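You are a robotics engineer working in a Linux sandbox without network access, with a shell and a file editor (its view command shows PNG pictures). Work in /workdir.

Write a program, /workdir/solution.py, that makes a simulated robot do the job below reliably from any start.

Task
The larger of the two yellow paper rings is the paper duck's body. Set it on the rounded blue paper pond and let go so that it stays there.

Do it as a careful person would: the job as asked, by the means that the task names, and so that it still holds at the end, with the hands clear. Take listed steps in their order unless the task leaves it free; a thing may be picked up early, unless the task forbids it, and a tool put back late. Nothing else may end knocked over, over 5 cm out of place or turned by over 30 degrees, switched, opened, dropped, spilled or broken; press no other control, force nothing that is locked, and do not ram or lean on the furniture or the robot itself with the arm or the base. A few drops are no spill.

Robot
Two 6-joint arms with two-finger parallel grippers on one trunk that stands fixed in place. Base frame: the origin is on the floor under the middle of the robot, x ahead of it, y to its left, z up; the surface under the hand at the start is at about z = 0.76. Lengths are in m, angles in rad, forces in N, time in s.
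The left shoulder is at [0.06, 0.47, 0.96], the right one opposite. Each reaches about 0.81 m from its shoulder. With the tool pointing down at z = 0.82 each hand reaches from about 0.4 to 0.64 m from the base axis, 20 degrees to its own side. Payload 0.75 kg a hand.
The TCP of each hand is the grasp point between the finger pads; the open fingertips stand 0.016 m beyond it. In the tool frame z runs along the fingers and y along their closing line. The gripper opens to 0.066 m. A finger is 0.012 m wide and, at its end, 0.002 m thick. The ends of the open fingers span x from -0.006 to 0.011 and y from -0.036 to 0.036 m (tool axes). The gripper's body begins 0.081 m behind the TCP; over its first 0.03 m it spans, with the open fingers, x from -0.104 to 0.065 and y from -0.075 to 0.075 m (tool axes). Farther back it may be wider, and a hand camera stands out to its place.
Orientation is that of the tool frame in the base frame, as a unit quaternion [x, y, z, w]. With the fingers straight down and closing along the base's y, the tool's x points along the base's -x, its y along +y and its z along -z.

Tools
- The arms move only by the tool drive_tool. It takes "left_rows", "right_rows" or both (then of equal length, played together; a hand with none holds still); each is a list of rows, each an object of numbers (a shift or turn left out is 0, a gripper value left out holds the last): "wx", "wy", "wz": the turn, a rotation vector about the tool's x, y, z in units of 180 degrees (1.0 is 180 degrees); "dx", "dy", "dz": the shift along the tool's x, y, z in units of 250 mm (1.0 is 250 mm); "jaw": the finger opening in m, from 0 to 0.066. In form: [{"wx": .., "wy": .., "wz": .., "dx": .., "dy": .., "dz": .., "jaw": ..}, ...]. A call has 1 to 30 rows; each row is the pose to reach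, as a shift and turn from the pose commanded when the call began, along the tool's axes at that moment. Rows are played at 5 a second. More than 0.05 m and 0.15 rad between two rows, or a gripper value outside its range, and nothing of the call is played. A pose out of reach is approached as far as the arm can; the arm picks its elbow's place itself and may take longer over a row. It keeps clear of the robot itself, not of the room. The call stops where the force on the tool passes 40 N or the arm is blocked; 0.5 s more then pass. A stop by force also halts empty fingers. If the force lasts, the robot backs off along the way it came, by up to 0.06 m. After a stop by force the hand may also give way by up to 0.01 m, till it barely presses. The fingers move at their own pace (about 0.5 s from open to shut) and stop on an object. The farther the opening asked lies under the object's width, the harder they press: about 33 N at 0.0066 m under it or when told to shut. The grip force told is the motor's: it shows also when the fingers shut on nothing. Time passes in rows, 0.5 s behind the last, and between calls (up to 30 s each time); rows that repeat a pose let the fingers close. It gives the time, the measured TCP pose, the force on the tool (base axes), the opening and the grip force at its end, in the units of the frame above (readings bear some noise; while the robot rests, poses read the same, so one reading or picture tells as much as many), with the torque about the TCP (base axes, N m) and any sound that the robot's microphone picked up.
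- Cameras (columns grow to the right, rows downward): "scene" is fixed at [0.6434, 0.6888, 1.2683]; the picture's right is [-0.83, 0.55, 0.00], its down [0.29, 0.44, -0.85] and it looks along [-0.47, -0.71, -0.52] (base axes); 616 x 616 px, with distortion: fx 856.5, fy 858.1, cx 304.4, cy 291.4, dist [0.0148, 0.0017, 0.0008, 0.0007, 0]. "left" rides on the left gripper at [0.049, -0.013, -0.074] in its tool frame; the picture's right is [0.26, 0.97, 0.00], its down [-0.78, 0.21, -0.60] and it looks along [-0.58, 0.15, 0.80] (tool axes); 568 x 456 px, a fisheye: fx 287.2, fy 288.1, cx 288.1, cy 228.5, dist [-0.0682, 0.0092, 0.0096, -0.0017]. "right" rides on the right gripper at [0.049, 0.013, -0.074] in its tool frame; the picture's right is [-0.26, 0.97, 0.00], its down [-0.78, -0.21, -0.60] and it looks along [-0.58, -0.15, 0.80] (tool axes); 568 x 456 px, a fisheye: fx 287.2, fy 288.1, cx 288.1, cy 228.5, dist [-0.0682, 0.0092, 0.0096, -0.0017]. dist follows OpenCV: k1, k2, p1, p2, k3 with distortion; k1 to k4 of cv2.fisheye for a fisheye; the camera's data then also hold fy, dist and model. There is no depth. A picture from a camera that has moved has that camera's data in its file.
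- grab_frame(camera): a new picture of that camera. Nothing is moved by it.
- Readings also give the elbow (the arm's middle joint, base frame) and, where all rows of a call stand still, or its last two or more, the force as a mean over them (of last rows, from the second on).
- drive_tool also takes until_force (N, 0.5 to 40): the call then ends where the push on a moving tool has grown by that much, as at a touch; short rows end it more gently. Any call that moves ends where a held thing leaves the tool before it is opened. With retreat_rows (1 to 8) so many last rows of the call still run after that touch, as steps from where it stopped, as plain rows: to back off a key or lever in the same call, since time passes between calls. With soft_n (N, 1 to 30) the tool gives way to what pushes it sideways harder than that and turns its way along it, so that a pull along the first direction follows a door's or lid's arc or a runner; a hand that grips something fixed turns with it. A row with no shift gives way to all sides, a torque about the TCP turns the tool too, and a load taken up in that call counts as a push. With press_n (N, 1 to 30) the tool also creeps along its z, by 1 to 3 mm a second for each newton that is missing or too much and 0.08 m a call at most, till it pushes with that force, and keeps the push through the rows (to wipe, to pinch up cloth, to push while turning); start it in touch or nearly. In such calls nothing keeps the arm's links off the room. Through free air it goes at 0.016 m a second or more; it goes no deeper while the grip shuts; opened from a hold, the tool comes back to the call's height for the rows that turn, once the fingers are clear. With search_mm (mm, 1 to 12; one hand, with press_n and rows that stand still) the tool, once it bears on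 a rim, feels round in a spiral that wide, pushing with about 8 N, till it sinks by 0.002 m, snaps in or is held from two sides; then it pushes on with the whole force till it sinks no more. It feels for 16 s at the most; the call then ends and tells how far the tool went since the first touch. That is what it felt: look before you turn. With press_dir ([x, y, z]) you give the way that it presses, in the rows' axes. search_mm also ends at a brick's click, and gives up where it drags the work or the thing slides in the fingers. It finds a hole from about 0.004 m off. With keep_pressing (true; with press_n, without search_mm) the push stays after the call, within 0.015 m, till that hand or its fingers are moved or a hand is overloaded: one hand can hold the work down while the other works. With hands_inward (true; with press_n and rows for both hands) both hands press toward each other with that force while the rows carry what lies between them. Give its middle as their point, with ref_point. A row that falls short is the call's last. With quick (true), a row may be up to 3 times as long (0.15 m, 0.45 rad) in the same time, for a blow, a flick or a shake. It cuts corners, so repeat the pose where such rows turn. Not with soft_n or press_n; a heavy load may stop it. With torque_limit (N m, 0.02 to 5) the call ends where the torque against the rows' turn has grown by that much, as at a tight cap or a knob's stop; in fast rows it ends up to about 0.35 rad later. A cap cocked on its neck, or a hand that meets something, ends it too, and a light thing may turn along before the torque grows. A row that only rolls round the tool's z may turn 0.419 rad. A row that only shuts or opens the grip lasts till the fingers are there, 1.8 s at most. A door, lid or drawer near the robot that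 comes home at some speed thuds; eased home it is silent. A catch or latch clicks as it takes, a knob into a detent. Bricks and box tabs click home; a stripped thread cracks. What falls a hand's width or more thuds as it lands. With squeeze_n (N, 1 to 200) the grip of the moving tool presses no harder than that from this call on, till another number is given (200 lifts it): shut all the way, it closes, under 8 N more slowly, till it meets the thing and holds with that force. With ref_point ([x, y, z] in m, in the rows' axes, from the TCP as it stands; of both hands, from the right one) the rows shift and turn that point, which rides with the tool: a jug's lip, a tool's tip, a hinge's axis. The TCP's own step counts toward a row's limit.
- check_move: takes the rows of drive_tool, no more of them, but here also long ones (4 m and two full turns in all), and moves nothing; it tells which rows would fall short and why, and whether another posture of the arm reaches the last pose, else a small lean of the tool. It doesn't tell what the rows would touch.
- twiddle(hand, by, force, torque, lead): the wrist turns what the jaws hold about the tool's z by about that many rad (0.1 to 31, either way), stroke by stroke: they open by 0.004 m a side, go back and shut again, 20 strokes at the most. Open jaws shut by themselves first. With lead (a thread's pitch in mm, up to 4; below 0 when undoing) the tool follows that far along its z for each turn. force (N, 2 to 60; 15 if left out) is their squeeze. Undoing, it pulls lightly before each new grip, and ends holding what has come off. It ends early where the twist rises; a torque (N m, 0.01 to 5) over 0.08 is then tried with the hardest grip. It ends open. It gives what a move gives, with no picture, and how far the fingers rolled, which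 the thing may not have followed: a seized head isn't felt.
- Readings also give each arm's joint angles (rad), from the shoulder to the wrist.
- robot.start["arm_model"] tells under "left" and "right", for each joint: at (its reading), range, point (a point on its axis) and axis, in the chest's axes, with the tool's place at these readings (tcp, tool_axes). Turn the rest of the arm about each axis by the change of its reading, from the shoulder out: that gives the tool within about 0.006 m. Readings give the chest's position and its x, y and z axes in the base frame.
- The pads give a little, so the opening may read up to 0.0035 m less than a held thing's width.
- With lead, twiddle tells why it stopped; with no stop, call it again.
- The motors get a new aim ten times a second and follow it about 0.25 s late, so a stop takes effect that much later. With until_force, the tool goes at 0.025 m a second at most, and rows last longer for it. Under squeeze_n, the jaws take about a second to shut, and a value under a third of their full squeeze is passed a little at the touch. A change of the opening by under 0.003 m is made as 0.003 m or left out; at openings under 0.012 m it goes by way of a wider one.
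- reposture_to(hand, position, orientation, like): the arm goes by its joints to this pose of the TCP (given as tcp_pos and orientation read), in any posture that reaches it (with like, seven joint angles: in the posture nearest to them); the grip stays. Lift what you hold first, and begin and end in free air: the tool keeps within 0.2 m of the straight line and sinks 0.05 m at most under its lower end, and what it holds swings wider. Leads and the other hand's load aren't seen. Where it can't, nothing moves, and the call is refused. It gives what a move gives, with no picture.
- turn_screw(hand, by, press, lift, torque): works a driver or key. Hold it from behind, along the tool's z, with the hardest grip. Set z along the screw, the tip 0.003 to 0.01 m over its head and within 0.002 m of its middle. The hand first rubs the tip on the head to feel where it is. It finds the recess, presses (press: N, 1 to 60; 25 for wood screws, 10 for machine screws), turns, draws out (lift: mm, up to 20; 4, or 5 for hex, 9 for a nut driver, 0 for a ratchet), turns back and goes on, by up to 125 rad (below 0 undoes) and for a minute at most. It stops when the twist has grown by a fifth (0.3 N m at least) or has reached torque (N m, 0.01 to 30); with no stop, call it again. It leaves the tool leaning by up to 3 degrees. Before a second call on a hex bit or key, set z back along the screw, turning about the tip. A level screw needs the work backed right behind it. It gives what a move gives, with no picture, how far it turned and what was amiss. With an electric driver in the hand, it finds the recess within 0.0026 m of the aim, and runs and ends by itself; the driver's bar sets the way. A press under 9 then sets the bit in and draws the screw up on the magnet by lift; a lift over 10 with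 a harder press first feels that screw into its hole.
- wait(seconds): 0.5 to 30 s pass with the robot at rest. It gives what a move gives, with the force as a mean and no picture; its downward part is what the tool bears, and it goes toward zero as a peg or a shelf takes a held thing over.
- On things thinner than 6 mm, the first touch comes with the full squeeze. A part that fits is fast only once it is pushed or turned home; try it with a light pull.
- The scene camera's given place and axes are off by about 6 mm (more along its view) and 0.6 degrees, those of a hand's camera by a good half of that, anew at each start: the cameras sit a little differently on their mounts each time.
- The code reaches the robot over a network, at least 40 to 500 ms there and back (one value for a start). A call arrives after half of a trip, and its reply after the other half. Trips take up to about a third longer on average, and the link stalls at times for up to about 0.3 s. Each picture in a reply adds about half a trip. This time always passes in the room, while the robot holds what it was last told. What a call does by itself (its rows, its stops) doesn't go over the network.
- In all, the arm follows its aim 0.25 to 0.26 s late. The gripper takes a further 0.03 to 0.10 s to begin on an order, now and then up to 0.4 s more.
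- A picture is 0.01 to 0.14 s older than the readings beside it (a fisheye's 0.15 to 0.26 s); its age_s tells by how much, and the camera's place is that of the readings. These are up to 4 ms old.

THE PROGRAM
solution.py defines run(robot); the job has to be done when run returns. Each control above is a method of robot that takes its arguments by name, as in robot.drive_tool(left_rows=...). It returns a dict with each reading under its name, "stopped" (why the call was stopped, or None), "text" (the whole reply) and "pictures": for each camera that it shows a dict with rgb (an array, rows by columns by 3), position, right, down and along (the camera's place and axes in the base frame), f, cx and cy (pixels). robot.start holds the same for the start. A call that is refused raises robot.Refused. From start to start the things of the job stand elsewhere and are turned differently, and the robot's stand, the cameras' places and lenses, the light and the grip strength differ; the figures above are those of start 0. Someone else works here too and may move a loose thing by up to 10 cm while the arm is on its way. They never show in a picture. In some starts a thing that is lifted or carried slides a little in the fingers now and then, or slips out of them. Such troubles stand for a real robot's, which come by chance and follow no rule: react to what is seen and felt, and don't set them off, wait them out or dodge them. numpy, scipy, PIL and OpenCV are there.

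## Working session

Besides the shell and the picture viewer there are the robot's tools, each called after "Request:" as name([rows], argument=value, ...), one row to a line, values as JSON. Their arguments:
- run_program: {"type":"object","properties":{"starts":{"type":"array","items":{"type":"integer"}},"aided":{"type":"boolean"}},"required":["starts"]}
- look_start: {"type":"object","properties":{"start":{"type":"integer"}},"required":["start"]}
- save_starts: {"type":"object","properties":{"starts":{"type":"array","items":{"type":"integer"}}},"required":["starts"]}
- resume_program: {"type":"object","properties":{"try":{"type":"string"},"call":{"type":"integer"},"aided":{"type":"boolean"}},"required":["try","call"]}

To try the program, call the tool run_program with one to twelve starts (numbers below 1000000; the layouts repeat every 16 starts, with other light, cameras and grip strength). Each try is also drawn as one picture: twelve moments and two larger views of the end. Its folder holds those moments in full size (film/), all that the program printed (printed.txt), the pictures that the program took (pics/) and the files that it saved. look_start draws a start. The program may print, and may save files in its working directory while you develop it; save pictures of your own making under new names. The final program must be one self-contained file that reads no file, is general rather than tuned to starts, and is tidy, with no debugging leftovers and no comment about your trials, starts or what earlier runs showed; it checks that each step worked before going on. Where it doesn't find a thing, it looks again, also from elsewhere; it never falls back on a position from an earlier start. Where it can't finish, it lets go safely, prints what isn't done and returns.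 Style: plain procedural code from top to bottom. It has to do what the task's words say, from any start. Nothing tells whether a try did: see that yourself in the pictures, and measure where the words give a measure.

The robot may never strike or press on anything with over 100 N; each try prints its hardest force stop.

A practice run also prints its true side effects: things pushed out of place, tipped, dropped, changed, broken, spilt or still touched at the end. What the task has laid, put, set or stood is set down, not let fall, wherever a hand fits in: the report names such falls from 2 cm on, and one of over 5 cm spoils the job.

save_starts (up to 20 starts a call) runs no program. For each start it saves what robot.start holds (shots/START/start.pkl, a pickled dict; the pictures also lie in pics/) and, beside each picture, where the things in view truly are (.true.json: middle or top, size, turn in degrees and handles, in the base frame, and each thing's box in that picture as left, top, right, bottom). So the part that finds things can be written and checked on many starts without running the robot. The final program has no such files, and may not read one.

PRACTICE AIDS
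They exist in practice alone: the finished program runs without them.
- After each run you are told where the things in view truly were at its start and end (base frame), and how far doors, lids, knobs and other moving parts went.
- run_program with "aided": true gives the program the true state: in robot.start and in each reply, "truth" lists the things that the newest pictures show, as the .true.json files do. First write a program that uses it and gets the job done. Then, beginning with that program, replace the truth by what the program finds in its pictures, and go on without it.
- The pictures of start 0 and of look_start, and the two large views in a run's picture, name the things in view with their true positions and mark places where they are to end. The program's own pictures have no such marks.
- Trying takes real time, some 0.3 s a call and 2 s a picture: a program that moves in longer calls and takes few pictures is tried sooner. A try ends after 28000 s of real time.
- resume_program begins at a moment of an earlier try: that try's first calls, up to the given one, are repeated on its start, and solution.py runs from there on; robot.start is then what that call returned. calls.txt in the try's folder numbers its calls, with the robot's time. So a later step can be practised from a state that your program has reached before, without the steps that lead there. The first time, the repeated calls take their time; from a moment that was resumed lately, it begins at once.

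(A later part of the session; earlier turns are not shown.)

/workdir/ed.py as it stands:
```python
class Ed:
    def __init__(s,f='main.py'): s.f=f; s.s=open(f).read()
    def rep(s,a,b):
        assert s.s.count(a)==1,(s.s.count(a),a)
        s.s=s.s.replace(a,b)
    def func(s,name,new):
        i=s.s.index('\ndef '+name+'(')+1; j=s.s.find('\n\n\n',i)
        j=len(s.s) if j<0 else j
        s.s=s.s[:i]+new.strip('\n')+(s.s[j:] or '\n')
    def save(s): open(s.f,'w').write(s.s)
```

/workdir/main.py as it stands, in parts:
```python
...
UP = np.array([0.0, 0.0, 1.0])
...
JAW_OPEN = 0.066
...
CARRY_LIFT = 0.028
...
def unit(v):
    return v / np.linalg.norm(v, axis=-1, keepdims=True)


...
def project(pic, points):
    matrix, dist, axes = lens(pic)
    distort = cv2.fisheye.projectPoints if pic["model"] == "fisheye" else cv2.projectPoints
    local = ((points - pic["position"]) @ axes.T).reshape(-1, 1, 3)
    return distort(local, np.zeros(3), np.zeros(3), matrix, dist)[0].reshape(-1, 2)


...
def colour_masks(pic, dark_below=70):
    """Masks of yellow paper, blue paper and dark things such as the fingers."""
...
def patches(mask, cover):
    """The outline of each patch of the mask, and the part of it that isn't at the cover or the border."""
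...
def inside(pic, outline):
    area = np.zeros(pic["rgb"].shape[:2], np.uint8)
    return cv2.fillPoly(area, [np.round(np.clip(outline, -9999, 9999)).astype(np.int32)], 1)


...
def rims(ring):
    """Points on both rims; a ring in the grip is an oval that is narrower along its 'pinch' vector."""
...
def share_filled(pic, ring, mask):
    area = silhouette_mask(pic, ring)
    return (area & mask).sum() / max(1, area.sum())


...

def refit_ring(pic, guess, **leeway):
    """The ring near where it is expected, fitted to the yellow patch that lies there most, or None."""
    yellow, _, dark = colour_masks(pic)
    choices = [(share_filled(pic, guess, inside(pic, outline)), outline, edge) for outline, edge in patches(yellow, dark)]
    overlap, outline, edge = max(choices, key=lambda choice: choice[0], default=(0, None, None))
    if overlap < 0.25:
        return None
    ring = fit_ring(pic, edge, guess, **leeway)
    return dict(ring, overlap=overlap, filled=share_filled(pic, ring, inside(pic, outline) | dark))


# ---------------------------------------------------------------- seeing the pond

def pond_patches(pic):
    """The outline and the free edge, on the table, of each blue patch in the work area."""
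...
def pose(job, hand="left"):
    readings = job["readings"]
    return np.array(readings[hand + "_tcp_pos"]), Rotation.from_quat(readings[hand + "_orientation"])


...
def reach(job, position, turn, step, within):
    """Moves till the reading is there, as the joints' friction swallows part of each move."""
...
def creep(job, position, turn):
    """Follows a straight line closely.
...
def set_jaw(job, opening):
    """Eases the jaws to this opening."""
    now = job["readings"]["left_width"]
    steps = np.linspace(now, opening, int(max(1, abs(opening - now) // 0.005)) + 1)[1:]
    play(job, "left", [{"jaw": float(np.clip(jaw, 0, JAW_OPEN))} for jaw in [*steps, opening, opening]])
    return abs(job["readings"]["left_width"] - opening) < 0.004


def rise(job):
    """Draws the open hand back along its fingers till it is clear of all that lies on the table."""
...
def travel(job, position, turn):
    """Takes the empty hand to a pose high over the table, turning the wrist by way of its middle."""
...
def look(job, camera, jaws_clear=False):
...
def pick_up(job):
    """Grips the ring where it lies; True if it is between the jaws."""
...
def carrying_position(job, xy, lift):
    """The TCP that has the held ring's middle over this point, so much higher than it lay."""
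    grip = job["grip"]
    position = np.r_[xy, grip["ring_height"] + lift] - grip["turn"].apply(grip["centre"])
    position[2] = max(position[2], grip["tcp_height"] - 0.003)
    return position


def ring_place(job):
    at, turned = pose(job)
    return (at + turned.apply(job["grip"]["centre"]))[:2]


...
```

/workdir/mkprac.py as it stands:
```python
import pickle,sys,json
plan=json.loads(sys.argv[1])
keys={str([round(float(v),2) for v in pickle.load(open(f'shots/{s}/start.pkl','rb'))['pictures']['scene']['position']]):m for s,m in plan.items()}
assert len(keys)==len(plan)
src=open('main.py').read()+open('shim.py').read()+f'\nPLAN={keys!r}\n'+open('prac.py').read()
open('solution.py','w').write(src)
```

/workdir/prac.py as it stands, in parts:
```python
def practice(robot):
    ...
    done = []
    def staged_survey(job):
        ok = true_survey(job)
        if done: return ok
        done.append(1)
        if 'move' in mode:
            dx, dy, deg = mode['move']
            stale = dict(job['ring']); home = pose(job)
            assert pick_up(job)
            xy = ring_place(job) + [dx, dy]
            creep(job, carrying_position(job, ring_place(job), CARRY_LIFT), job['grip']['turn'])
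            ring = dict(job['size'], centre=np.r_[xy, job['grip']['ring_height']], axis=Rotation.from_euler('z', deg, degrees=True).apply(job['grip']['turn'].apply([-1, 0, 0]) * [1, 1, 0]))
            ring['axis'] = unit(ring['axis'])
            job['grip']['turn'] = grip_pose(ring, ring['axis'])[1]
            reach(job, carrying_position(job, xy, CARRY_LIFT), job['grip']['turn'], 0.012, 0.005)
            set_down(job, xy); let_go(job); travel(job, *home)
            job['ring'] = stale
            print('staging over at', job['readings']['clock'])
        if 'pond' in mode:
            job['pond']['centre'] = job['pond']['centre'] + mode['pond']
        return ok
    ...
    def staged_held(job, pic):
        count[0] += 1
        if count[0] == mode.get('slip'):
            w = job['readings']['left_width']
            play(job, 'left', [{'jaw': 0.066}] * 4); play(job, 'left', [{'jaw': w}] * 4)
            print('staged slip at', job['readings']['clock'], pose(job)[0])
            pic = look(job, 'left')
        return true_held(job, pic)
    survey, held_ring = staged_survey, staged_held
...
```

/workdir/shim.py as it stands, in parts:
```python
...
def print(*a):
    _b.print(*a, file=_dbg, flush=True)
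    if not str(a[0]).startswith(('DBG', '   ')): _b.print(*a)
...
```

```bash
cd /workdir && awk '/staging over/{f=1} f' runs/010_start15/dbg.txt | cut -c1-200 | head -110
```

```text
staging over at 56.4
   mv left 46 t 60.1 rows 16 [0.359, 0.0361, 0.9251] 0.066 
   true 47 [ 0.444  -0.0528  0.789 ] 0.818 seam [0.762, 0.76, 0.76, 0.762] [[0.375, 0.22]]
   mv left 48 t 62.9 rows 7 [0.3968, 0.0057, 0.8743] 0.066 
   mv left 49 t 63.9 rows 2 [0.3992, 0.0061, 0.8916] 0.066 
   true 50 [ 0.444  -0.0528  0.789 ] 0.818 seam [0.762, 0.76, 0.76, 0.762] [[0.375, 0.22]]
   mv left 51 t 66.0 rows 4 [0.4149, -0.0281, 0.8934] 0.066 
   true 52 [ 0.444  -0.0528  0.789 ] 0.818 seam [0.762, 0.76, 0.76, 0.762] [[0.375, 0.22]]
DBG stage 0.085 off 18.5 -4.0 103.6 centre [ 0.4411 -0.0629  0.794 ] axis [-0.369  0.93  -0.006] seen 1.00 ex 1.00 fill 0.99
   mv left 53 t 68.0 rows 6 [0.4223, -0.0375, 0.843] 0.066 
   true 54 [ 0.444  -0.0528  0.789 ] 0.818 seam [0.762, 0.76, 0.76, 0.762] [[0.375, 0.22]]
DBG stage 0.055 off -0.3 -2.5 55.6 centre [ 0.4378 -0.0635  0.7925] axis [-0.367  0.93   0.008] seen 0.93 ex 1.00 fill 0.99
   mv left 55 t 69.5 rows 4 [0.4278, -0.0448, 0.8274] 0.066 
   true 56 [ 0.444  -0.0528  0.789 ] 0.818 seam [0.762, 0.76, 0.76, 0.762] [[0.375, 0.22]]
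DBG stage 0.037 off -0.9 -3.3 37.2 centre [ 0.4372 -0.0638  0.7928] axis [-0.365  0.931  0.002] seen 0.91 ex 1.00 fill 0.99
   mv left 57 t 70.7 rows 2 [0.4255, -0.0475, 0.8275] 0.066 
   true 58 [ 0.444  -0.0528  0.789 ] 0.818 seam [0.762, 0.76, 0.76, 0.762] [[0.375, 0.22]]
DBG stage 0.037 off 1.3 -0.3 37.0 centre [ 0.4371 -0.0637  0.7926] axis [-0.366  0.931  0.004] seen 0.91 ex 1.00 fill 0.99
   mv left 59 t 72.0 rows 3 [0.4273, -0.0526, 0.8161] 0.066 
   true 60 [ 0.444  -0.0528  0.789 ] 0.818 seam [0.762, 0.76, 0.76, 0.762] [[0.375, 0.22]]
DBG stage 0.024 off -0.1 1.4 24.6 centre [ 0.4368 -0.064   0.7925] axis [-0.366  0.93  -0.004] seen 0.87 ex 1.00 fill 0.99
   mv left 61 t 73.5 rows 4 [0.4321, -0.0578, 0.8052] 0.066 
   true 62 [ 0.444  -0.0528  0.789 ] 0.818 seam [0.762, 0.76, 0.76, 0.762] [[0.375, 0.22]]
   mv left 63 t 74.8 rows 3 [0.4315, -0.0567, 0.8032] 0.066 
   mv left 64 t 75.9 rows 3 [0.43, -0.0547, 0.7999] 0.066 
   mv left 65 t 77.1 rows 3 [0.43, -0.0544, 0.7997] 0.066 
   mv left 66 t 78.4 rows 4 [0.4293, -0.0554, 0.8007] 0.066 
   mv left 67 t 79.6 rows 3 [0.4317, -0.0567, 0.8074] 0.066 
   mv left 68 t 80.9 rows 4 [0.4296, -0.0533, 0.8182] 0.066 
   mv left 69 t 82.5 rows 5 [0.4244, -0.0458, 0.8358] 0.066 
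   mv left 70 t 84.0 rows 5 [0.4102, -0.0254, 0.869] 0.066 
   mv left 71 t 85.4 rows 4 [0.4002, -0.0129, 0.9023] 0.066 
the ring isn't set on the pond yet; looking again
   true 72 [ 0.444  -0.0528  0.789 ] 0.818 seam [0.762, 0.76, 0.76, 0.762] [[0.375, 0.22]]
   true 73 [ 0.444  -0.0528  0.789 ] 0.818 seam [0.762, 0.76, 0.76, 0.762] [[0.375, 0.22]]
   true 74 [ 0.444  -0.0528  0.789 ] 0.818 seam [0.762, 0.76, 0.76, 0.762] [[0.375, 0.22]]
   mv left 75 t 88.3 rows 2 [0.3945, 0.0012, 0.897] 0.066 
   true 76 [ 0.444  -0.0528  0.789 ] 0.818 seam [0.762, 0.76, 0.76, 0.762] [[0.375, 0.22]]
   mv left 77 t 90.6 rows 4 [0.4144, -0.0238, 0.8895] 0.066 
   true 78 [ 0.444  -0.0528  0.789 ] 0.818 seam [0.762, 0.76, 0.76, 0.762] [[0.375, 0.22]]
DBG stage 0.085 off 13.1 -4.7 102.5 centre [ 0.4409 -0.0627  0.7937] axis [-0.368  0.93   0.002] seen 1.00 ex 1.00 fill 0.98
   mv left 79 t 92.8 rows 6 [0.4242, -0.0363, 0.8446] 0.066 
   true 80 [ 0.444  -0.0528  0.789 ] 0.818 seam [0.762, 0.76, 0.76, 0.762] [[0.375, 0.22]]
DBG stage 0.055 off 0.2 -4.6 57.1 centre [ 0.4382 -0.0635  0.7924] axis [-0.368  0.93   0.011] seen 0.92 ex 1.00 fill 0.99
   mv left 81 t 94.4 rows 4 [0.4278, -0.0443, 0.8253] 0.066 
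   true 82 [ 0.444  -0.0528  0.789 ] 0.818 seam [0.762, 0.76, 0.76, 0.762] [[0.375, 0.22]]
DBG stage 0.037 off -2.3 -3.2 36.1 centre [ 0.4373 -0.0639  0.7922] axis [-0.363  0.932 -0.001] seen 0.86 ex 0.99 fill 0.99
   mv left 83 t 95.5 rows 2 [0.4251, -0.0483, 0.8255] 0.066 
   true 84 [ 0.444  -0.0528  0.789 ] 0.818 seam [0.762, 0.76, 0.76, 0.762] [[0.375, 0.22]]
DBG stage 0.037 off 0.4 0.8 35.2 centre [ 0.4373 -0.064   0.7926] axis [-0.366  0.931 -0.003] seen 0.88 ex 1.00 fill 0.99
   mv left 85 t 96.8 rows 3 [0.4283, -0.0528, 0.8161] 0.066 
   true 86 [ 0.444  -0.0528  0.789 ] 0.818 seam [0.762, 0.76, 0.76, 0.762] [[0.375, 0.22]]
DBG stage 0.024 off 0.4 0.3 24.6 centre [ 0.4368 -0.0642  0.7921] axis [-0.365  0.931 -0.002] seen 0.85 ex 0.96 fill 0.99
   mv left 87 t 98.3 rows 4 [0.4322, -0.0584, 0.8058] 0.066 
   true 88 [ 0.444  -0.0528  0.789 ] 0.818 seam [0.762, 0.76, 0.76, 0.762] [[0.375, 0.22]]
   mv left 89 t 99.9 rows 3 [0.4312, -0.0566, 0.8028] 0.066 
   mv left 90 t 101.0 rows 3 [0.4301, -0.0553, 0.8007] 0.066 
   mv left 91 t 102.2 rows 3 [0.4299, -0.0544, 0.8006] 0.066 
   mv left 92 t 103.6 rows 4 [0.4316, -0.0571, 0.8057] 0.066 
   mv left 93 t 104.7 rows 3 [0.4314, -0.0573, 0.8089] 0.066 
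   mv left 94 t 105.9 rows 3 [0.4299, -0.055, 0.8135] 0.066 
   mv left 95 t 107.3 rows 4 [0.4268, -0.0507, 0.823] 0.066 
   mv left 96 t 108.9 rows 5 [0.4213, -0.043, 0.8408] 0.066 
   mv left 97 t 110.4 rows 5 [0.4096, -0.0272, 0.8771] 0.066 
   mv left 98 t 111.8 rows 4 [0.3982, -0.0119, 0.9011] 0.066 
the ring isn't set on the pond yet; looking again
   true 99 [ 0.444  -0.0528  0.789 ] 0.818 seam [0.762, 0.76, 0.76, 0.762] [[0.375, 0.22]]
   true 100 [ 0.444  -0.0528  0.789 ] 0.818 seam [0.762, 0.76, 0.76, 0.762] [[0.375, 0.22]]
   true 101 [ 0.444  -0.0528  0.789 ] 0.818 seam [0.762, 0.76, 0.76, 0.762] [[0.375, 0.22]]
   mv left 102 t 114.3 rows 2 [0.3959, 0.0053, 0.8952] 0.066 
   true 103 [ 0.444  -0.0528  0.789 ] 0.818 seam [0.762, 0.76, 0.76, 0.762] [[0.375, 0.22]]
   mv left 104 t 116.6 rows 4 [0.415, -0.0247, 0.8903] 0.066 
   true 105 [ 0.444  -0.0528  0.789 ] 0.818 seam [0.762, 0.76, 0.76, 0.762] [[0.375, 0.22]]
DBG stage 0.085 off 13.7 -5.6 103.5 centre [ 0.441  -0.0636  0.7932] axis [-0.368  0.93   0.002] seen 1.00 ex 1.00 fill 0.98
   mv left 106 t 118.6 rows 6 [0.4228, -0.0368, 0.8409] 0.066 
   true 107 [ 0.444  -0.0528  0.789 ] 0.818 seam [0.762, 0.76, 0.76, 0.762] [[0.375, 0.22]]
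DBG stage 0.055 off -1.7 -3.2 54.2 centre [ 0.4376 -0.0638  0.7923] axis [-0.367  0.93   0.008] seen 0.93 ex 1.00 fill 0.99
   mv left 108 t 120.2 rows 4 [0.4256, -0.0474, 0.8264] 0.066 
   true 109 [ 0.444  -0.0528  0.789 ] 0.818 seam [0.762, 0.76, 0.76, 0.762] [[0.375, 0.22]]
DBG stage 0.037 off 0.2 -0.5 36.4 centre [ 0.437  -0.0643  0.7924] axis [-0.365  0.931  0.   ] seen 0.87 ex 1.00 fill 0.99
   mv left 110 t 121.5 rows 3 [0.4291, -0.0531, 0.8156] 0.066 
   true 111 [ 0.444  -0.0528  0.789 ] 0.818 seam [0.762, 0.76, 0.76, 0.762] [[0.375, 0.22]]
DBG stage 0.024 off 0.6 -0.4 23.8 centre [ 0.4367 -0.0642  0.7921] axis [-0.365  0.931 -0.003] seen 0.86 ex 0.99 fill 0.99
   mv left 112 t 123.1 rows 4 [0.4333, -0.059, 0.806] 0.066 
   true 113 [ 0.444  -0.0528  0.789 ] 0.818 seam [0.762, 0.76, 0.76, 0.762] [[0.375, 0.22]]
   mv left 114 t 124.4 rows 3 [0.4318, -0.0572, 0.8029] 0.066 
   mv left 115 t 125.7 rows 3 [0.4319, -0.0563, 0.8023] 0.066 
   mv left 116 t 126.8 rows 3 [0.4304, -0.0553, 0.8] 0.066 
   mv left 117 t 128.2 rows 4 [0.4311, -0.0565, 0.8023] 0.066 
   mv left 118 t 129.3 rows 3 [0.4308, -0.0564, 0.8055] 0.066 
   mv left 119 t 130.5 rows 3 [0.4319, -0.0579, 0.8139] 0.066 
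   mv left 120 t 131.9 rows 4 [0.4288, -0.0537, 0.8234] 0.066 
   mv left 121 t 133.4 rows 5 [0.4219, -0.0445, 0.8412] 0.066 
   mv left 122 t 135.0 rows 5 [0.4098, -0.0263, 0.8761] 0.066 
   mv left 123 t 136.3 rows 4 [0.4012, -0.0135, 0.9009] 0.066 
the ring isn't set on the pond yet; looking again
   true 124 [ 0.444  -0.0528  0.789 ] 0.818 seam [0.762, 0.76, 0.76, 0.762] [[0.375, 0.22]]
   true 125 [ 0.444  -0.0528  0.789 ] 0.818 seam [0.762, 0.76, 0.76, 0.762] [[0.375, 0.22]]
   true 126 [ 0.444  -0.0528  0.789 ] 0.818 seam [0.762, 0.76, 0.76, 0.762] [[0.375, 0.22]]
   mv left 127 t 139.3 rows 2 [0.3987, 0.0054, 0.8954] 0.066 
   true 128 [ 0.444  -0.0528  0.789 ] 0.818 seam [0.762, 0.76, 0.76, 0.762] [[0.375, 0.22]]
   mv left 129 t 142.4 rows 4 [0.4137, -0.0231, 0.8891] 0.066 
   true 130 [ 0.444  -0.0528  0.789 ] 0.818 seam [0.762, 0.76, 0.76, 0.762] [[0.375, 0.22]]
DBG stage 0.085 off 11.3 -4.8 103.5 centre [ 0.4407 -0.0633  0.7931] axis [-0.368  0.93   0.002] seen 1.00 ex 1.00 fill 0.99
   mv left 131 t 144.4 rows 6 [0.4226, -0.038, 0.843] 0.066 
   true 132 [ 0.444  -0.0528  0.789 ] 0.818 seam [0.762, 0.76, 0.76, 0.762] [[0.375, 0.22]]
DBG stage 0.055 off 0.5 -2.6 56.3 centre [ 0.4382 -0.0638  0.7916] axis [-0.367  0.93   0.003] seen 0.93 ex 1.00 fill 0.99
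   mv left 133 t 146.0 rows 4 [0.4257, -0.0453, 0.8257] 0.066 
   true 134 [ 0.444  -0.0528  0.789 ] 0.818 seam [0.762, 0.76, 0.76, 0.762] [[0.375, 0.22]]
DBG stage 0.037 off -1.9 -2.1 37.0 centre [ 0.4364 -0.0646  0.792 ] axis [-0.363  0.932  0.   ] seen 0.89 ex 1.00 fill 0.99
```

View /workdir/runs/010_start15/film.png

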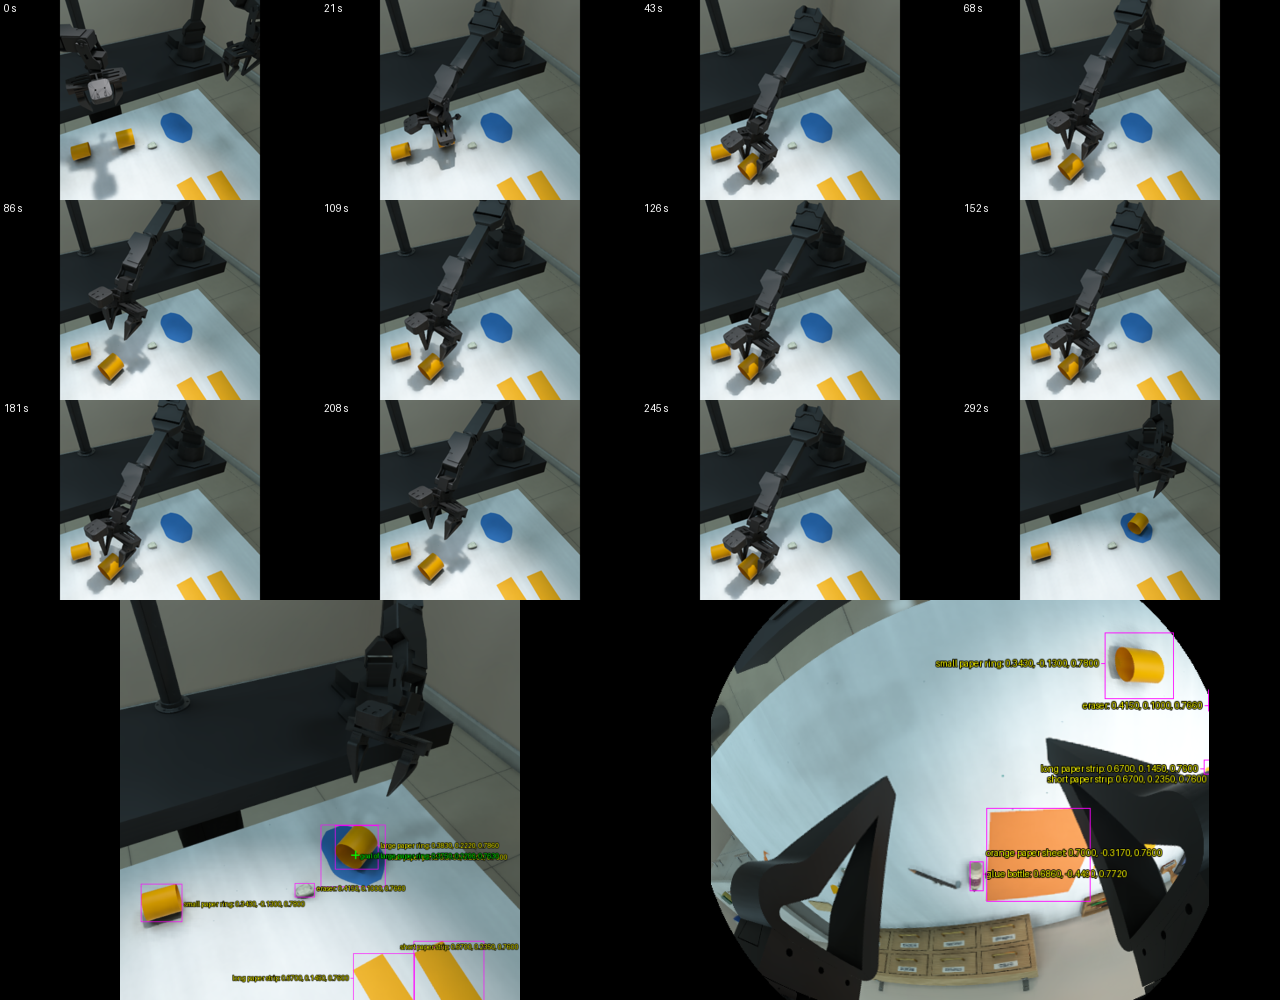

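```bash
cd /workdir && cp main.py main_v8.py && cat > v5.py <<'E'
import pickle,sys,numpy as np,cv2
import main as M
log=pickle.load(open('runs/010_start15/log.pkl','rb'))
ims=[]
for i in (60,62,88):
    pic=log[i][2]['pictures']['left']
    y,b,d=M.colour_masks(pic)
    im=pic['rgb'].copy()
    for o,e in M.patches(y,d):
        im[o[:,1],o[:,0]]=(255,0,0); im[e[:,1],e[:,0]]=(0,255,0)
    g=dict(radius=0.0286,length=0.0561,centre=np.array([0.4368,-0.064,0.7925]),axis=M.unit(np.array([-0.366,0.93,-0.004])))
    r=M.refit_ring(pic,g,height_sd=0.01)
    print({k:np.round(v,4) for k,v in r.items()})
    cv2.polylines(im,[cv2.convexHull(M.project(pic,M.rims(r)).astype(np.float32)).astype(np.int32)],True,(0,0,255),1)
    ims.append(im)
cv2.imwrite('/tmp/v.png',np.hstack(ims)[:,:,::-1])
E
python v5.py; tail -3 runs/010_start15/dbg.txt | cut -c1-100,900-
```

```text
{'radius': np.float64(0.0287), 'length': np.float64(0.0561), 'centre': array([ 0.4317, -0.0555,  0.7885]), 'axis': array([-0.3654,  0.9308, -0.0084]), 'seen': np.float64(0.86), 'explains': np.float64(1.0), 'overlap': np.float64(0.8996), 'filled': np.float64(0.9904)}
{'radius': np.float64(0.0285), 'length': np.float64(0.0562), 'centre': array([ 0.4319, -0.0553,  0.7931]), 'axis': array([-0.4004,  0.8968, -0.1884]), 'seen': np.float64(0.37), 'explains': np.float64(0.3111), 'overlap': np.float64(0.9489), 'filled': np.float64(0.9615)}
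{'radius': np.float64(0.0285), 'length': np.float64(0.0562), 'centre': array([ 0.4313, -0.054 ,  0.7933]), 'axis': array([-0.397 ,  0.8984, -0.1877]), 'seen': np.float64(0.33), 'explains': np.float64(0.2829), 'overlap': np.float64(0.9484), 'filled': np.float64(0.9582)}
the ring lies 6 mm from the pond's middle
DBG mount [[-10.0, 2.3, 1.4], [-10.3, 2.6, 1.5], [-10.1, 2.4, 1.3], [-10.1, 2.3, 1.5], [-9.6, 1.7, 2
done: the large ring rests on the pond
```

View /tmp/v.png

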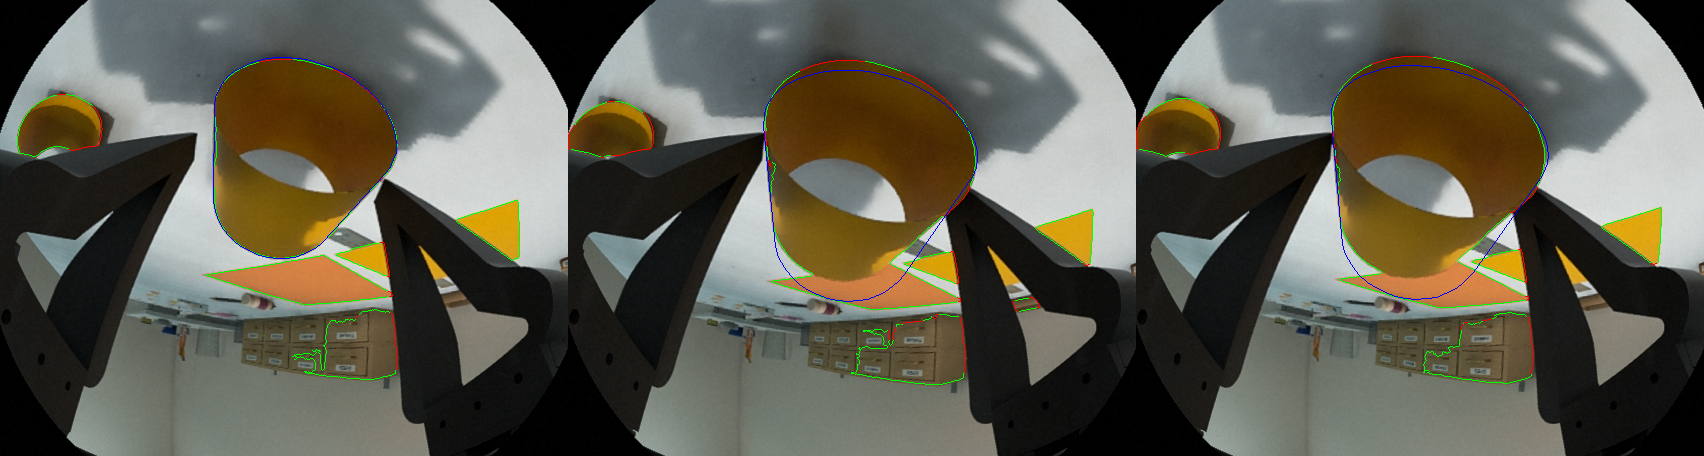

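```bash
cd /workdir && python - <<'E'
from ed import Ed
e=Ed()
e.rep('def fit_ring(pic, edge, guess, size_sd=0.0004, height_sd=0.005, tilt_sd=0.08):\n    """Fits a tube\'s silhouette to edge pixels.\n',
      'def fit_ring(pic, edge, guess, size_sd=0.0004, height_sd=0.005, tilt_sd=0.08, scales=(6, 1.2)):\n    """Fits a tube\'s silhouette to edge pixels, heeding those within each scale (pixels) in turn.\n')
e.rep('''    for scale in (6 * slack, 1.2 * slack):
        x = least_squares(residuals, x, args=(scale,), max_nfev=25''','''    for scale in scales:
        x = least_squares(residuals, x, args=(scale * slack,), max_nfev=25''')
e.rep('''    ring = fit_ring(pic, edge, guess, **leeway)
''','''    # A wide fit follows a ring that has shifted; a narrow one isn't misled by yellow things behind it.
    ring = max((fit_ring(pic, edge, guess, scales=scales, **leeway) for scales in [(6, 1.2), (1.2,)]),
               key=lambda fit: fit["seen"])
''')
e.save()
E
cat > collect2.py <<'E'
import pickle,sys,copy,types,re
import numpy as np
from multiprocessing import Pool
def one(d):
    import builtins,io,os
    src=open('main_v8.py').read()+'\n_run=run\n'+re.search(r'\nPLAN=.*\n',open('sol_010.py').read()).group(0)+open('prac.py').read()
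    G={'__name__':'m'}; exec(src,G); G['print']=lambda *a:None
    log=pickle.load(open(d+'/log.pkl','rb'))
    it=iter(enumerate(log)); next(it); cur=[0]
    class Stop(Exception): pass
    def mk(name):
        def f(**kw):
            try: i,(n,k,r)=next(it)
            except StopIteration: raise Stop
            if n!=name: raise Stop
            cur[0]=i
            return copy.deepcopy(r)
        return f
    robot=types.SimpleNamespace(start=log[0][2],Refused=ValueError,**{n:mk(n) for n in ('drive_tool','grab_frame','wait','check_move')})
    out=[]; orig=G['refit_ring']
    def rr(pic,guess,**lee):
        out.append((d,cur[0],pic,copy.deepcopy(guess),lee)); return orig(pic,guess,**lee)
    G['refit_ring']=rr
    try: G['practice'](robot)
    except Stop: print(d,'diverged at',cur[0],len(log))
    return out
if __name__=='__main__':
    with Pool(2) as p: res=sum(p.map(one,sys.argv[2:],1),[])
    print(len(res)); pickle.dump(res,open(sys.argv[1],'wb'))
E
cp solution.py sol_010.py; python collect2.py refits2.pkl runs/010_start{15,1,4,6,8,10}
cat > v6.py <<'E'
import pickle,sys,numpy as np
import main as M, main_v8 as O
R=pickle.load(open('refits2.pkl','rb'))
for d,i,pic,g,lee in R:
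    a=O.refit_ring(pic,g,**lee); b=M.refit_ring(pic,g,**lee)
    if a is None or b is None: print(d,i,'none',a is None,b is None); continue
    if min(a['seen'],b['seen'])<0.6 or np.linalg.norm(a['centre']-b['centre'])>0.001:
        print(d,i,'held' if 'pinch' in g else 'free',*[f"seen {r['seen']:.2f} fill {r['filled']:.2f} ov {r['overlap']:.2f} d {np.round((r['centre']-g['centre'])*1000,1)}" for r in (a,b)],sep=' | ')
E
python v6.py
```

```text
161
runs/010_start15 | 31 | held | seen 0.49 fill 0.97 ov 0.98 d [-0.1  3.1  1.5] | seen 0.55 fill 0.98 ov 0.98 d [0.2 1.8 1. ]
runs/010_start15 | 62 | free | seen 0.38 fill 0.96 ov 0.98 d [0.1 0.3 4.5] | seen 0.61 fill 0.99 ov 0.98 d [-0.1 -0.4  0.5]
runs/010_start15 | 88 | free | seen 0.37 fill 0.96 ov 1.00 d [-0.2  1.5  4.9] | seen 0.64 fill 0.99 ov 1.00 d [-0.4  0.4  0.6]
runs/010_start15 | 113 | free | seen 0.37 fill 0.94 ov 1.00 d [-0.8  4.2  5.3] | seen 0.63 fill 0.99 ov 1.00 d [-0.4  0.5  0.5]
runs/010_start15 | 138 | free | seen 0.38 fill 0.96 ov 0.99 d [-0.8  1.5  4.8] | seen 0.65 fill 0.99 ov 0.99 d [-0.9  0.2  0.3]
runs/010_start15 | 162 | free | seen 0.39 fill 0.95 ov 0.99 d [0.2 1.  5.2] | seen 0.67 fill 0.99 ov 0.99 d [-0.2 -0.1 -0.2]
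runs/010_start15 | 187 | free | seen 0.40 fill 0.97 ov 0.99 d [-0.6  1.2  4.2] | seen 0.59 fill 0.99 ov 0.99 d [-0.8  0.2  0.6]
runs/010_start15 | 211 | free | seen 0.40 fill 0.95 ov 0.98 d [1.  1.2 5.3] | seen 0.66 fill 0.99 ov 0.98 d [0.6 0.1 0.5]
runs/010_start15 | 236 | free | seen 0.41 fill 0.96 ov 0.99 d [0.  1.1 4.7] | seen 0.66 fill 0.99 ov 0.99 d [-0.2 -0.   0. ]
runs/010_start15 | 238 | free | seen 0.51 fill 0.99 ov 0.95 d [ 0.1 -0.9 -3.1] | seen 0.51 fill 0.99 ov 0.95 d [ 0.1 -0.9 -3.1]
runs/010_start15 | 240 | held | seen 0.48 fill 0.74 ov 0.74 d [-0.1  0.  -0.1] | seen 0.48 fill 0.74 ov 0.74 d [-0.1  0.  -0.1]
runs/010_start15 | 257 | held | seen 0.59 fill 0.98 ov 0.98 d [-0.4  0.4  0.2] | seen 0.59 fill 0.98 ov 0.98 d [-0.4  0.4  0.2]
runs/010_start15 | 260 | held | seen 0.44 fill 0.97 ov 0.97 d [ 1.9 -1.3  2.5] | seen 0.47 fill 0.98 ov 0.97 d [ 0.7 -0.8  0.5]
runs/010_start4 | 31 | held | seen 0.58 fill 0.99 ov 0.96 d [ 0.3 -1.4 -0.7] | seen 0.58 fill 0.99 ov 0.96 d [ 0.3 -1.4 -0.7]
runs/010_start4 | 72 | held | seen 0.59 fill 0.98 ov 0.99 d [ 0.2 -0.3  1.5] | seen 0.60 fill 0.98 ov 0.99 d [ 0.2 -0.3  1.3]
runs/010_start4 | 77 | held | seen 0.41 fill 0.95 ov 0.98 d [-0.8  0.2  4.3] | seen 0.66 fill 0.98 ov 0.98 d [-0.5  0.1 -0.6]
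runs/010_start6 | 39 | held | seen 0.50 fill 0.97 ov 0.52 d [ -0.2   8.5 -32. ] | seen 0.65 fill 0.98 ov 0.52 d [ -0.8   8.3 -32.7]
runs/010_start6 | 40 | held | seen 0.50 fill 0.97 ov 0.52 d [ -0.1   8.3 -32. ] | seen 0.63 fill 0.89 ov 0.52 d [ -1.3   5.7 -25. ]
```

```bash
cd /workdir && cat > v7.py <<'E'
import pickle,sys,numpy as np,cv2
import main as M
R=pickle.load(open('refits2.pkl','rb'))
ims=[]
for d,i,pic,g,lee in R:
    if (d[9:],i) in (('start15',238),('start15',240),('start15',260),('start4',77),('start6',39),('start6',40)):
        y,b,dk=M.colour_masks(pic)
        im=pic['rgb'].copy()
        for o,e in M.patches(y,dk):
            im[o[:,1],o[:,0]]=(255,0,0); im[e[:,1],e[:,0]]=(0,255,0)
        r=M.refit_ring(pic,g,**lee)
        cv2.polylines(im,[cv2.convexHull(M.project(pic,M.rims(r)).astype(np.float32)).astype(np.int32)],True,(0,0,255),1)
        ims.append(im)
cv2.imwrite('/tmp/v.png',np.vstack([np.hstack(ims[:3]),np.hstack(ims[3:])])[:,:,::-1])
E
python v7.py; for s in 6 8; do awk '/staged slip/{f=1} f' runs/010_start$s/dbg.txt | cut -c1-170 | head -24; done
```

```text
staged slip at 52.1 [0.3711 0.1719 0.8191]
   true 39 [0.3688 0.1675 0.785 ] 0.82 seam [0.761, 0.76, 0.76, 0.762] [[0.375, 0.27]]
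DBG held [ 9.1 -1.1 29.1] axis [ 0.99 -0.    0.12] seen 0.50 overlap 0.52 filled 0.97 tcp [0.3711 0.1719 0.8191]
   true 40 [0.3688 0.1675 0.785 ] 0.82 seam [0.761, 0.76, 0.76, 0.761] [[0.375, 0.27]]
DBG held [ 9.  -1.  29.1] axis [0.99 0.01 0.12] seen 0.50 overlap 0.52 filled 0.97 tcp [0.3711 0.1719 0.8191]
   mv left 41 t 55.5 rows 5 [0.3711, 0.1717, 0.8188] 0.0659 
   mv left 42 t 56.8 rows 3 [0.3695, 0.1747, 0.8197] 0.0659 
   mv left 43 t 58.2 rows 3 [0.3698, 0.174, 0.8236] 0.0659 
   mv left 44 t 59.7 rows 4 [0.3718, 0.1718, 0.8338] 0.0659 
   mv left 45 t 61.4 rows 5 [0.3704, 0.1723, 0.8532] 0.0659 
   mv left 46 t 63.1 rows 5 [0.3707, 0.1722, 0.8929] 0.0659 
   mv left 47 t 64.2 rows 2 [0.3701, 0.1728, 0.901] 0.0659 
the ring isn't set on the pond yet; looking again
   true 48 [0.368  0.1675 0.789 ] 0.818 seam [0.762, 0.76, 0.76, 0.762] [[0.375, 0.27]]
   true 49 [0.368  0.1675 0.789 ] 0.818 seam [0.762, 0.76, 0.76, 0.762] [[0.375, 0.27]]
   mv left 50 t 67.2 rows 2 [0.3749, 0.1911, 0.9177] 0.0659 
   true 51 [0.368  0.1675 0.789 ] 0.818 seam [0.762, 0.76, 0.76, 0.762] [[0.375, 0.27]]
   mv left 52 t 70.2 rows 5 [0.3727, 0.1816, 0.8848] 0.0659 
   true 53 [0.368  0.1675 0.789 ] 0.818 seam [0.762, 0.76, 0.76, 0.762] [[0.375, 0.27]]
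DBG stage 0.085 off -0.8 -5.2 98.5 centre [0.3698 0.1791 0.7843] axis [0.129 0.989 0.066] seen 1.00 ex 1.00 fill 0.98
   mv left 54 t 72.5 rows 6 [0.3688, 0.1799, 0.8407] 0.0659 
   true 55 [0.368  0.1675 0.789 ] 0.818 seam [0.762, 0.76, 0.76, 0.762] [[0.375, 0.27]]
DBG stage 0.055 off -3.6 2.0 53.8 centre [0.3703 0.1761 0.7849] axis [0.131 0.989 0.063] seen 1.00 ex 1.00 fill 0.99
   mv left 56 t 74.4 rows 4 [0.3694, 0.1788, 0.8213] 0.0659 
staged slip at 44.2 [0.3709 0.2765 0.8131]
   true 34 [0.3708 0.2775 0.7865] 0.823 seam [0.762, 0.76, 0.76, 0.762] [[0.375, 0.27]]
DBG held [ 0.5 -0.2 26.6] axis [1.   0.   0.09] seen 0.92 overlap 0.51 filled 0.98 tcp [0.3709 0.2765 0.8131]
   true 35 [0.3708 0.2775 0.7865] 0.823 seam [0.762, 0.76, 0.76, 0.762] [[0.375, 0.27]]
DBG held [ 0.4 -0.2 26.6] axis [1.   0.   0.08] seen 0.92 overlap 0.51 filled 0.98 tcp [0.3709 0.2765 0.8131]
   mv left 36 t 51.3 rows 5 [0.3704, 0.2761, 0.8139] 0.0659 
   mv left 37 t 52.5 rows 3 [0.3695, 0.2775, 0.8161] 0.0659 
   mv left 38 t 53.7 rows 3 [0.3678, 0.2775, 0.8203] 0.0659 
   mv left 39 t 55.1 rows 4 [0.37, 0.276, 0.8299] 0.0659 
   mv left 40 t 56.6 rows 5 [0.3711, 0.2757, 0.8483] 0.0659 
   mv left 41 t 58.2 rows 5 [0.3708, 0.2763, 0.8893] 0.0659 
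   mv left 42 t 59.2 rows 2 [0.3705, 0.2755, 0.8994] 0.0659 
the ring isn't set on the pond yet; looking again
   true 43 [0.3708 0.2775 0.7895] 0.818 seam [0.762, 0.76, 0.76, 0.762] [[0.375, 0.27]]
   true 44 [0.3708 0.2775 0.7895] 0.818 seam [0.762, 0.76, 0.76, 0.762] [[0.375, 0.27]]
   mv left 45 t 61.1 rows 2 [0.3737, 0.2849, 0.9116] 0.0659 
   true 46 [0.3708 0.2775 0.7895] 0.818 seam [0.762, 0.76, 0.76, 0.762] [[0.375, 0.27]]
   mv left 47 t 63.3 rows 5 [0.3756, 0.273, 0.8834] 0.0659 
   true 48 [0.3708 0.2775 0.7895] 0.818 seam [0.762, 0.76, 0.76, 0.762] [[0.375, 0.27]]
DBG stage 0.085 off 0.1 -8.6 100.0 centre [0.3704 0.2725 0.7811] axis [0.12  0.993 0.013] seen 1.00 ex 1.00 fill 0.99
   mv left 49 t 65.4 rows 6 [0.3713, 0.271, 0.8368] 0.0659 
   true 50 [0.3708 0.2775 0.7895] 0.818 seam [0.762, 0.76, 0.76, 0.762] [[0.375, 0.27]]
DBG stage 0.055 off 2.8 -1.1 51.8 centre [0.3705 0.274  0.783 ] axis [0.116 0.993 0.009] seen 1.00 ex 1.00 fill 0.99
   mv left 51 t 66.8 rows 3 [0.3703, 0.2726, 0.8235] 0.0659 
```

View /tmp/v.png

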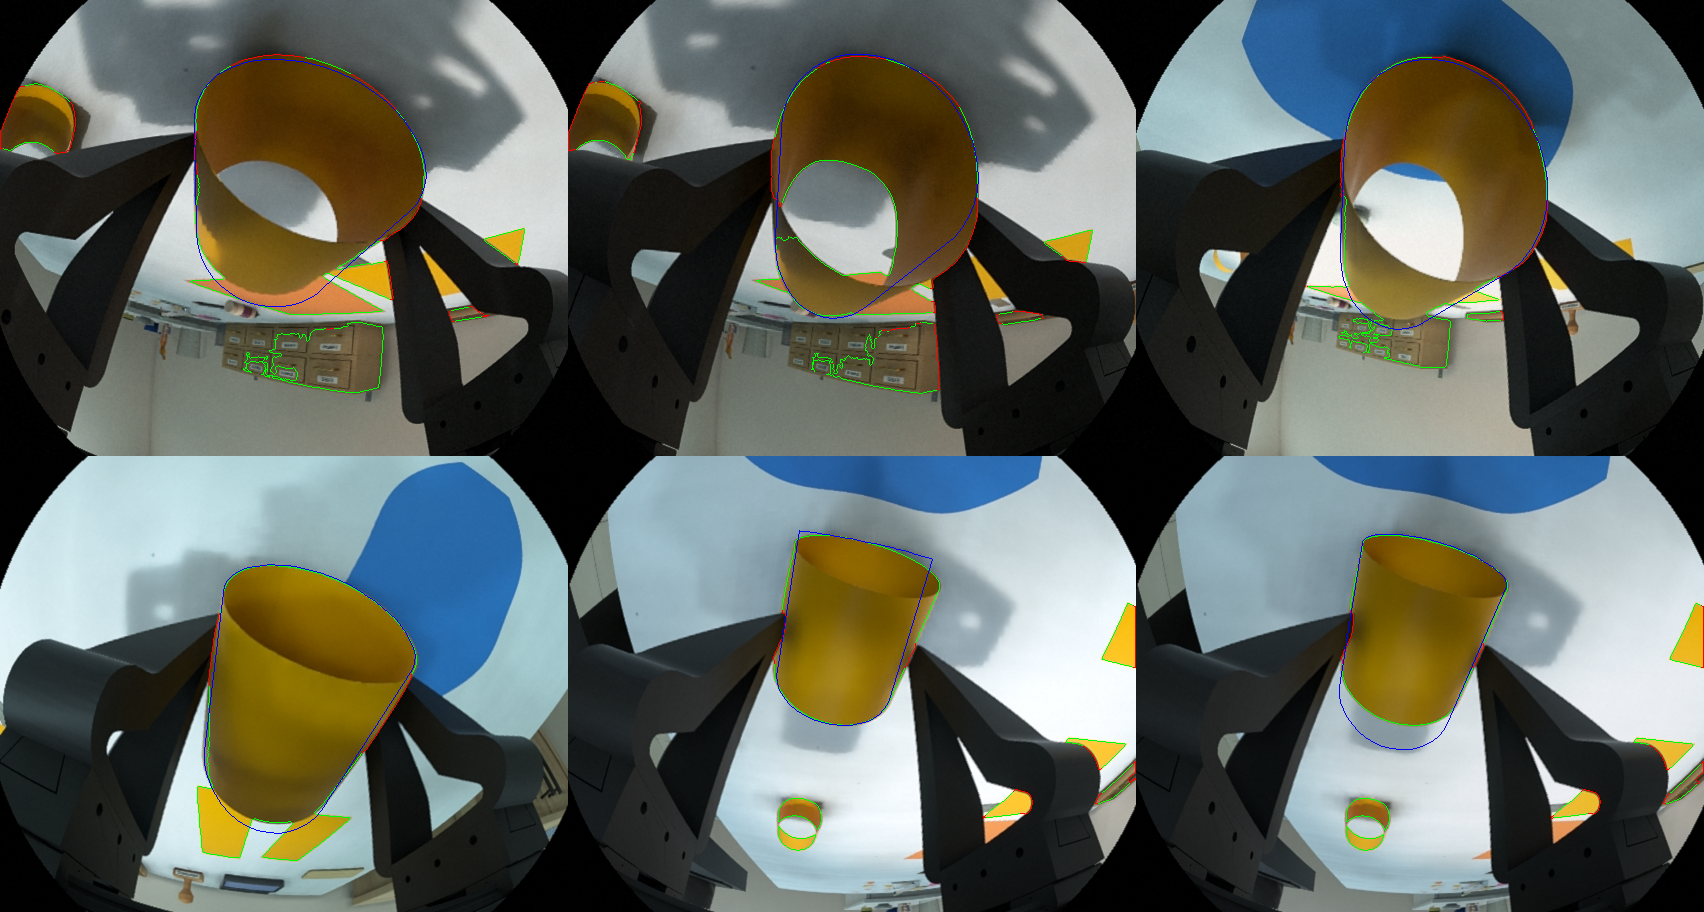

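```bash
cd /workdir && python - <<'E'
from ed import Ed
e=Ed()
e.func('refit_ring','''
def refit_ring(pic, guess, **leeway):
    """The ring near where it is expected, fitted to the yellow patch that lies there most, or None."""
    yellow, _, dark = colour_masks(pic)
    choices = [(inside(pic, cv2.convexHull(outline)), edge) for outline, edge in patches(yellow, dark)]
    area, edge = max(choices, key=lambda choice: share_filled(pic, guess, choice[0]), default=(0, None))
    overlap = share_filled(pic, guess, area)
    if overlap < 0.25:
        return None
    # A wide fit follows a ring that has shifted; a narrow one isn't misled by yellow things behind it.
    ring = max((fit_ring(pic, edge, guess, scales=scales, **leeway) for scales in [(6, 1.2), (1.2,)]),
               key=lambda fit: fit["seen"])
    return dict(ring, overlap=overlap, filled=share_filled(pic, ring, area | dark))
''')
e.save()
e=Ed('prac.py')
e.rep('''        if 'pond' in mode:''','''        if 'stand' in mode:
            global grip_pose
            true_grip = grip_pose; stale = dict(job['ring']); home = pose(job)
            def leaning(ring, ahead=None):
                p, t = true_grip(ring, ahead)
                t = t * Rotation.from_rotvec([0, -0.55, 0])
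                return ring['centre'] + t.apply(UP) * -0.002, t
            grip_pose = leaning
            assert pick_up(job)
            grip_pose = true_grip
            xy = ring_place(job)
            creep(job, carrying_position(job, xy, 0.04), job['grip']['turn'])
            job['grip']['turn'] = job['grip']['turn'] * Rotation.from_rotvec([0, 1.15, 0])
            xy = xy + [0.02, 0.02]
            reach(job, carrying_position(job, xy, 0.04), job['grip']['turn'], 0.012, 0.005)
            creep(job, carrying_position(job, xy, 0.010), job['grip']['turn'])
            job['grip'] = None; set_jaw(job, JAW_OPEN); robot.wait(seconds=1); look(job, 'left'); rise(job); travel(job, *home)
            job['ring'] = None
            print('staging over at', job['readings']['clock'])
        if 'pond' in mode:''')
e.rep('''        return true_held(job, pic)''','''        if count[0] == 3 and 'slide' in mode:
            w = job['readings']['left_width']; here = ring_place(job); turn = job['grip']['turn']
            creep(job, carrying_position(job, here, -0.001), turn); set_jaw(job, JAW_OPEN)
            along, up, tilt = mode['slide']
            t2 = turn * Rotation.from_rotvec([0, tilt, 0])
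            creep(job, pose(job)[0] + turn.apply([along, 0, -up]), t2); set_jaw(job, w)
            creep(job, carrying_position(job, here, CARRY_LIFT), turn)
            print('staged slide at', job['readings']['clock'], pose(job)[0])
            pic = look(job, 'left')
        return true_held(job, pic)''')
e.save()
E
python v6.py | tail -8; python mkprac.py '{"15":{"move":[0.07,-0.07,30]},"47":{"move":[0.03,-0.09,-10]},"31":{"move":[0.1,0.0,75]},"6":{"slide":[0.01,0.009,0]},"8":{"slide":[-0.012,0.005,0.3]},"4":{"stand":1}}' && python -c "import solution; print(solution.PLAN)" && rm -f dbg.txt
```

```text
runs/010_start15 | 240 | held | seen 0.48 fill 0.74 ov 0.74 d [-0.1  0.  -0.1] | seen 0.48 fill 0.99 ov 0.99 d [-0.1  0.  -0.1]
runs/010_start15 | 257 | held | seen 0.59 fill 0.98 ov 0.98 d [-0.4  0.4  0.2] | seen 0.59 fill 1.00 ov 1.00 d [-0.4  0.4  0.2]
runs/010_start15 | 260 | held | seen 0.44 fill 0.97 ov 0.97 d [ 1.9 -1.3  2.5] | seen 0.47 fill 1.00 ov 0.99 d [ 0.7 -0.8  0.5]
runs/010_start4 | 31 | held | seen 0.58 fill 0.99 ov 0.96 d [ 0.3 -1.4 -0.7] | seen 0.58 fill 0.99 ov 0.97 d [ 0.3 -1.4 -0.7]
runs/010_start4 | 72 | held | seen 0.59 fill 0.98 ov 0.99 d [ 0.2 -0.3  1.5] | seen 0.60 fill 1.00 ov 0.99 d [ 0.2 -0.3  1.3]
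runs/010_start4 | 77 | held | seen 0.41 fill 0.95 ov 0.98 d [-0.8  0.2  4.3] | seen 0.66 fill 1.00 ov 1.00 d [-0.5  0.1 -0.6]
runs/010_start6 | 39 | held | seen 0.50 fill 0.97 ov 0.52 d [ -0.2   8.5 -32. ] | seen 0.65 fill 0.98 ov 0.53 d [ -0.8   8.3 -32.7]
runs/010_start6 | 40 | held | seen 0.50 fill 0.97 ov 0.52 d [ -0.1   8.3 -32. ] | seen 0.63 fill 0.89 ov 0.53 d [ -1.3   5.7 -25. ]Traceback (most recent call last):
  File "<string>", line 1, in <module>
    import solution; print(solution.PLAN)
    ^^^^^^^^^^^^^^^
  File "/workdir/solution.py", line 730
    global grip_pose
    ^^^^^^^^^^^^^^^^
SyntaxError: name 'grip_pose' is used prior to global declaration
```

```bash
cd /workdir && sed -i '/^            global grip_pose$/d; s/^    def staged_survey(job):$/    def staged_survey(job):\n        global grip_pose/' prac.py && python mkprac.py '{"15":{"move":[0.07,-0.07,30]},"47":{"move":[0.03,-0.09,-10]},"31":{"move":[0.1,0.0,75]},"6":{"slide":[0.01,0.009,0]},"8":{"slide":[-0.012,0.005,0.3]},"4":{"stand":1}}' && python -c "import solution; print(solution.PLAN)" && rm -f dbg.txt
```

```text
{'[0.79, -0.05, 1.38]': {'move': [0.07, -0.07, 30]}, '[0.78, 0.22, 1.45]': {'move': [0.03, -0.09, -10]}, '[0.64, 0.29, 1.46]': {'move': [0.1, 0.0, 75]}, '[0.74, 0.55, 1.31]': {'slide': [0.01, 0.009, 0]}, '[0.69, 0.1, 1.43]': {'slide': [-0.012, 0.005, 0.3]}, '[0.7, -0.17, 1.29]': {'stand': 1}}
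```

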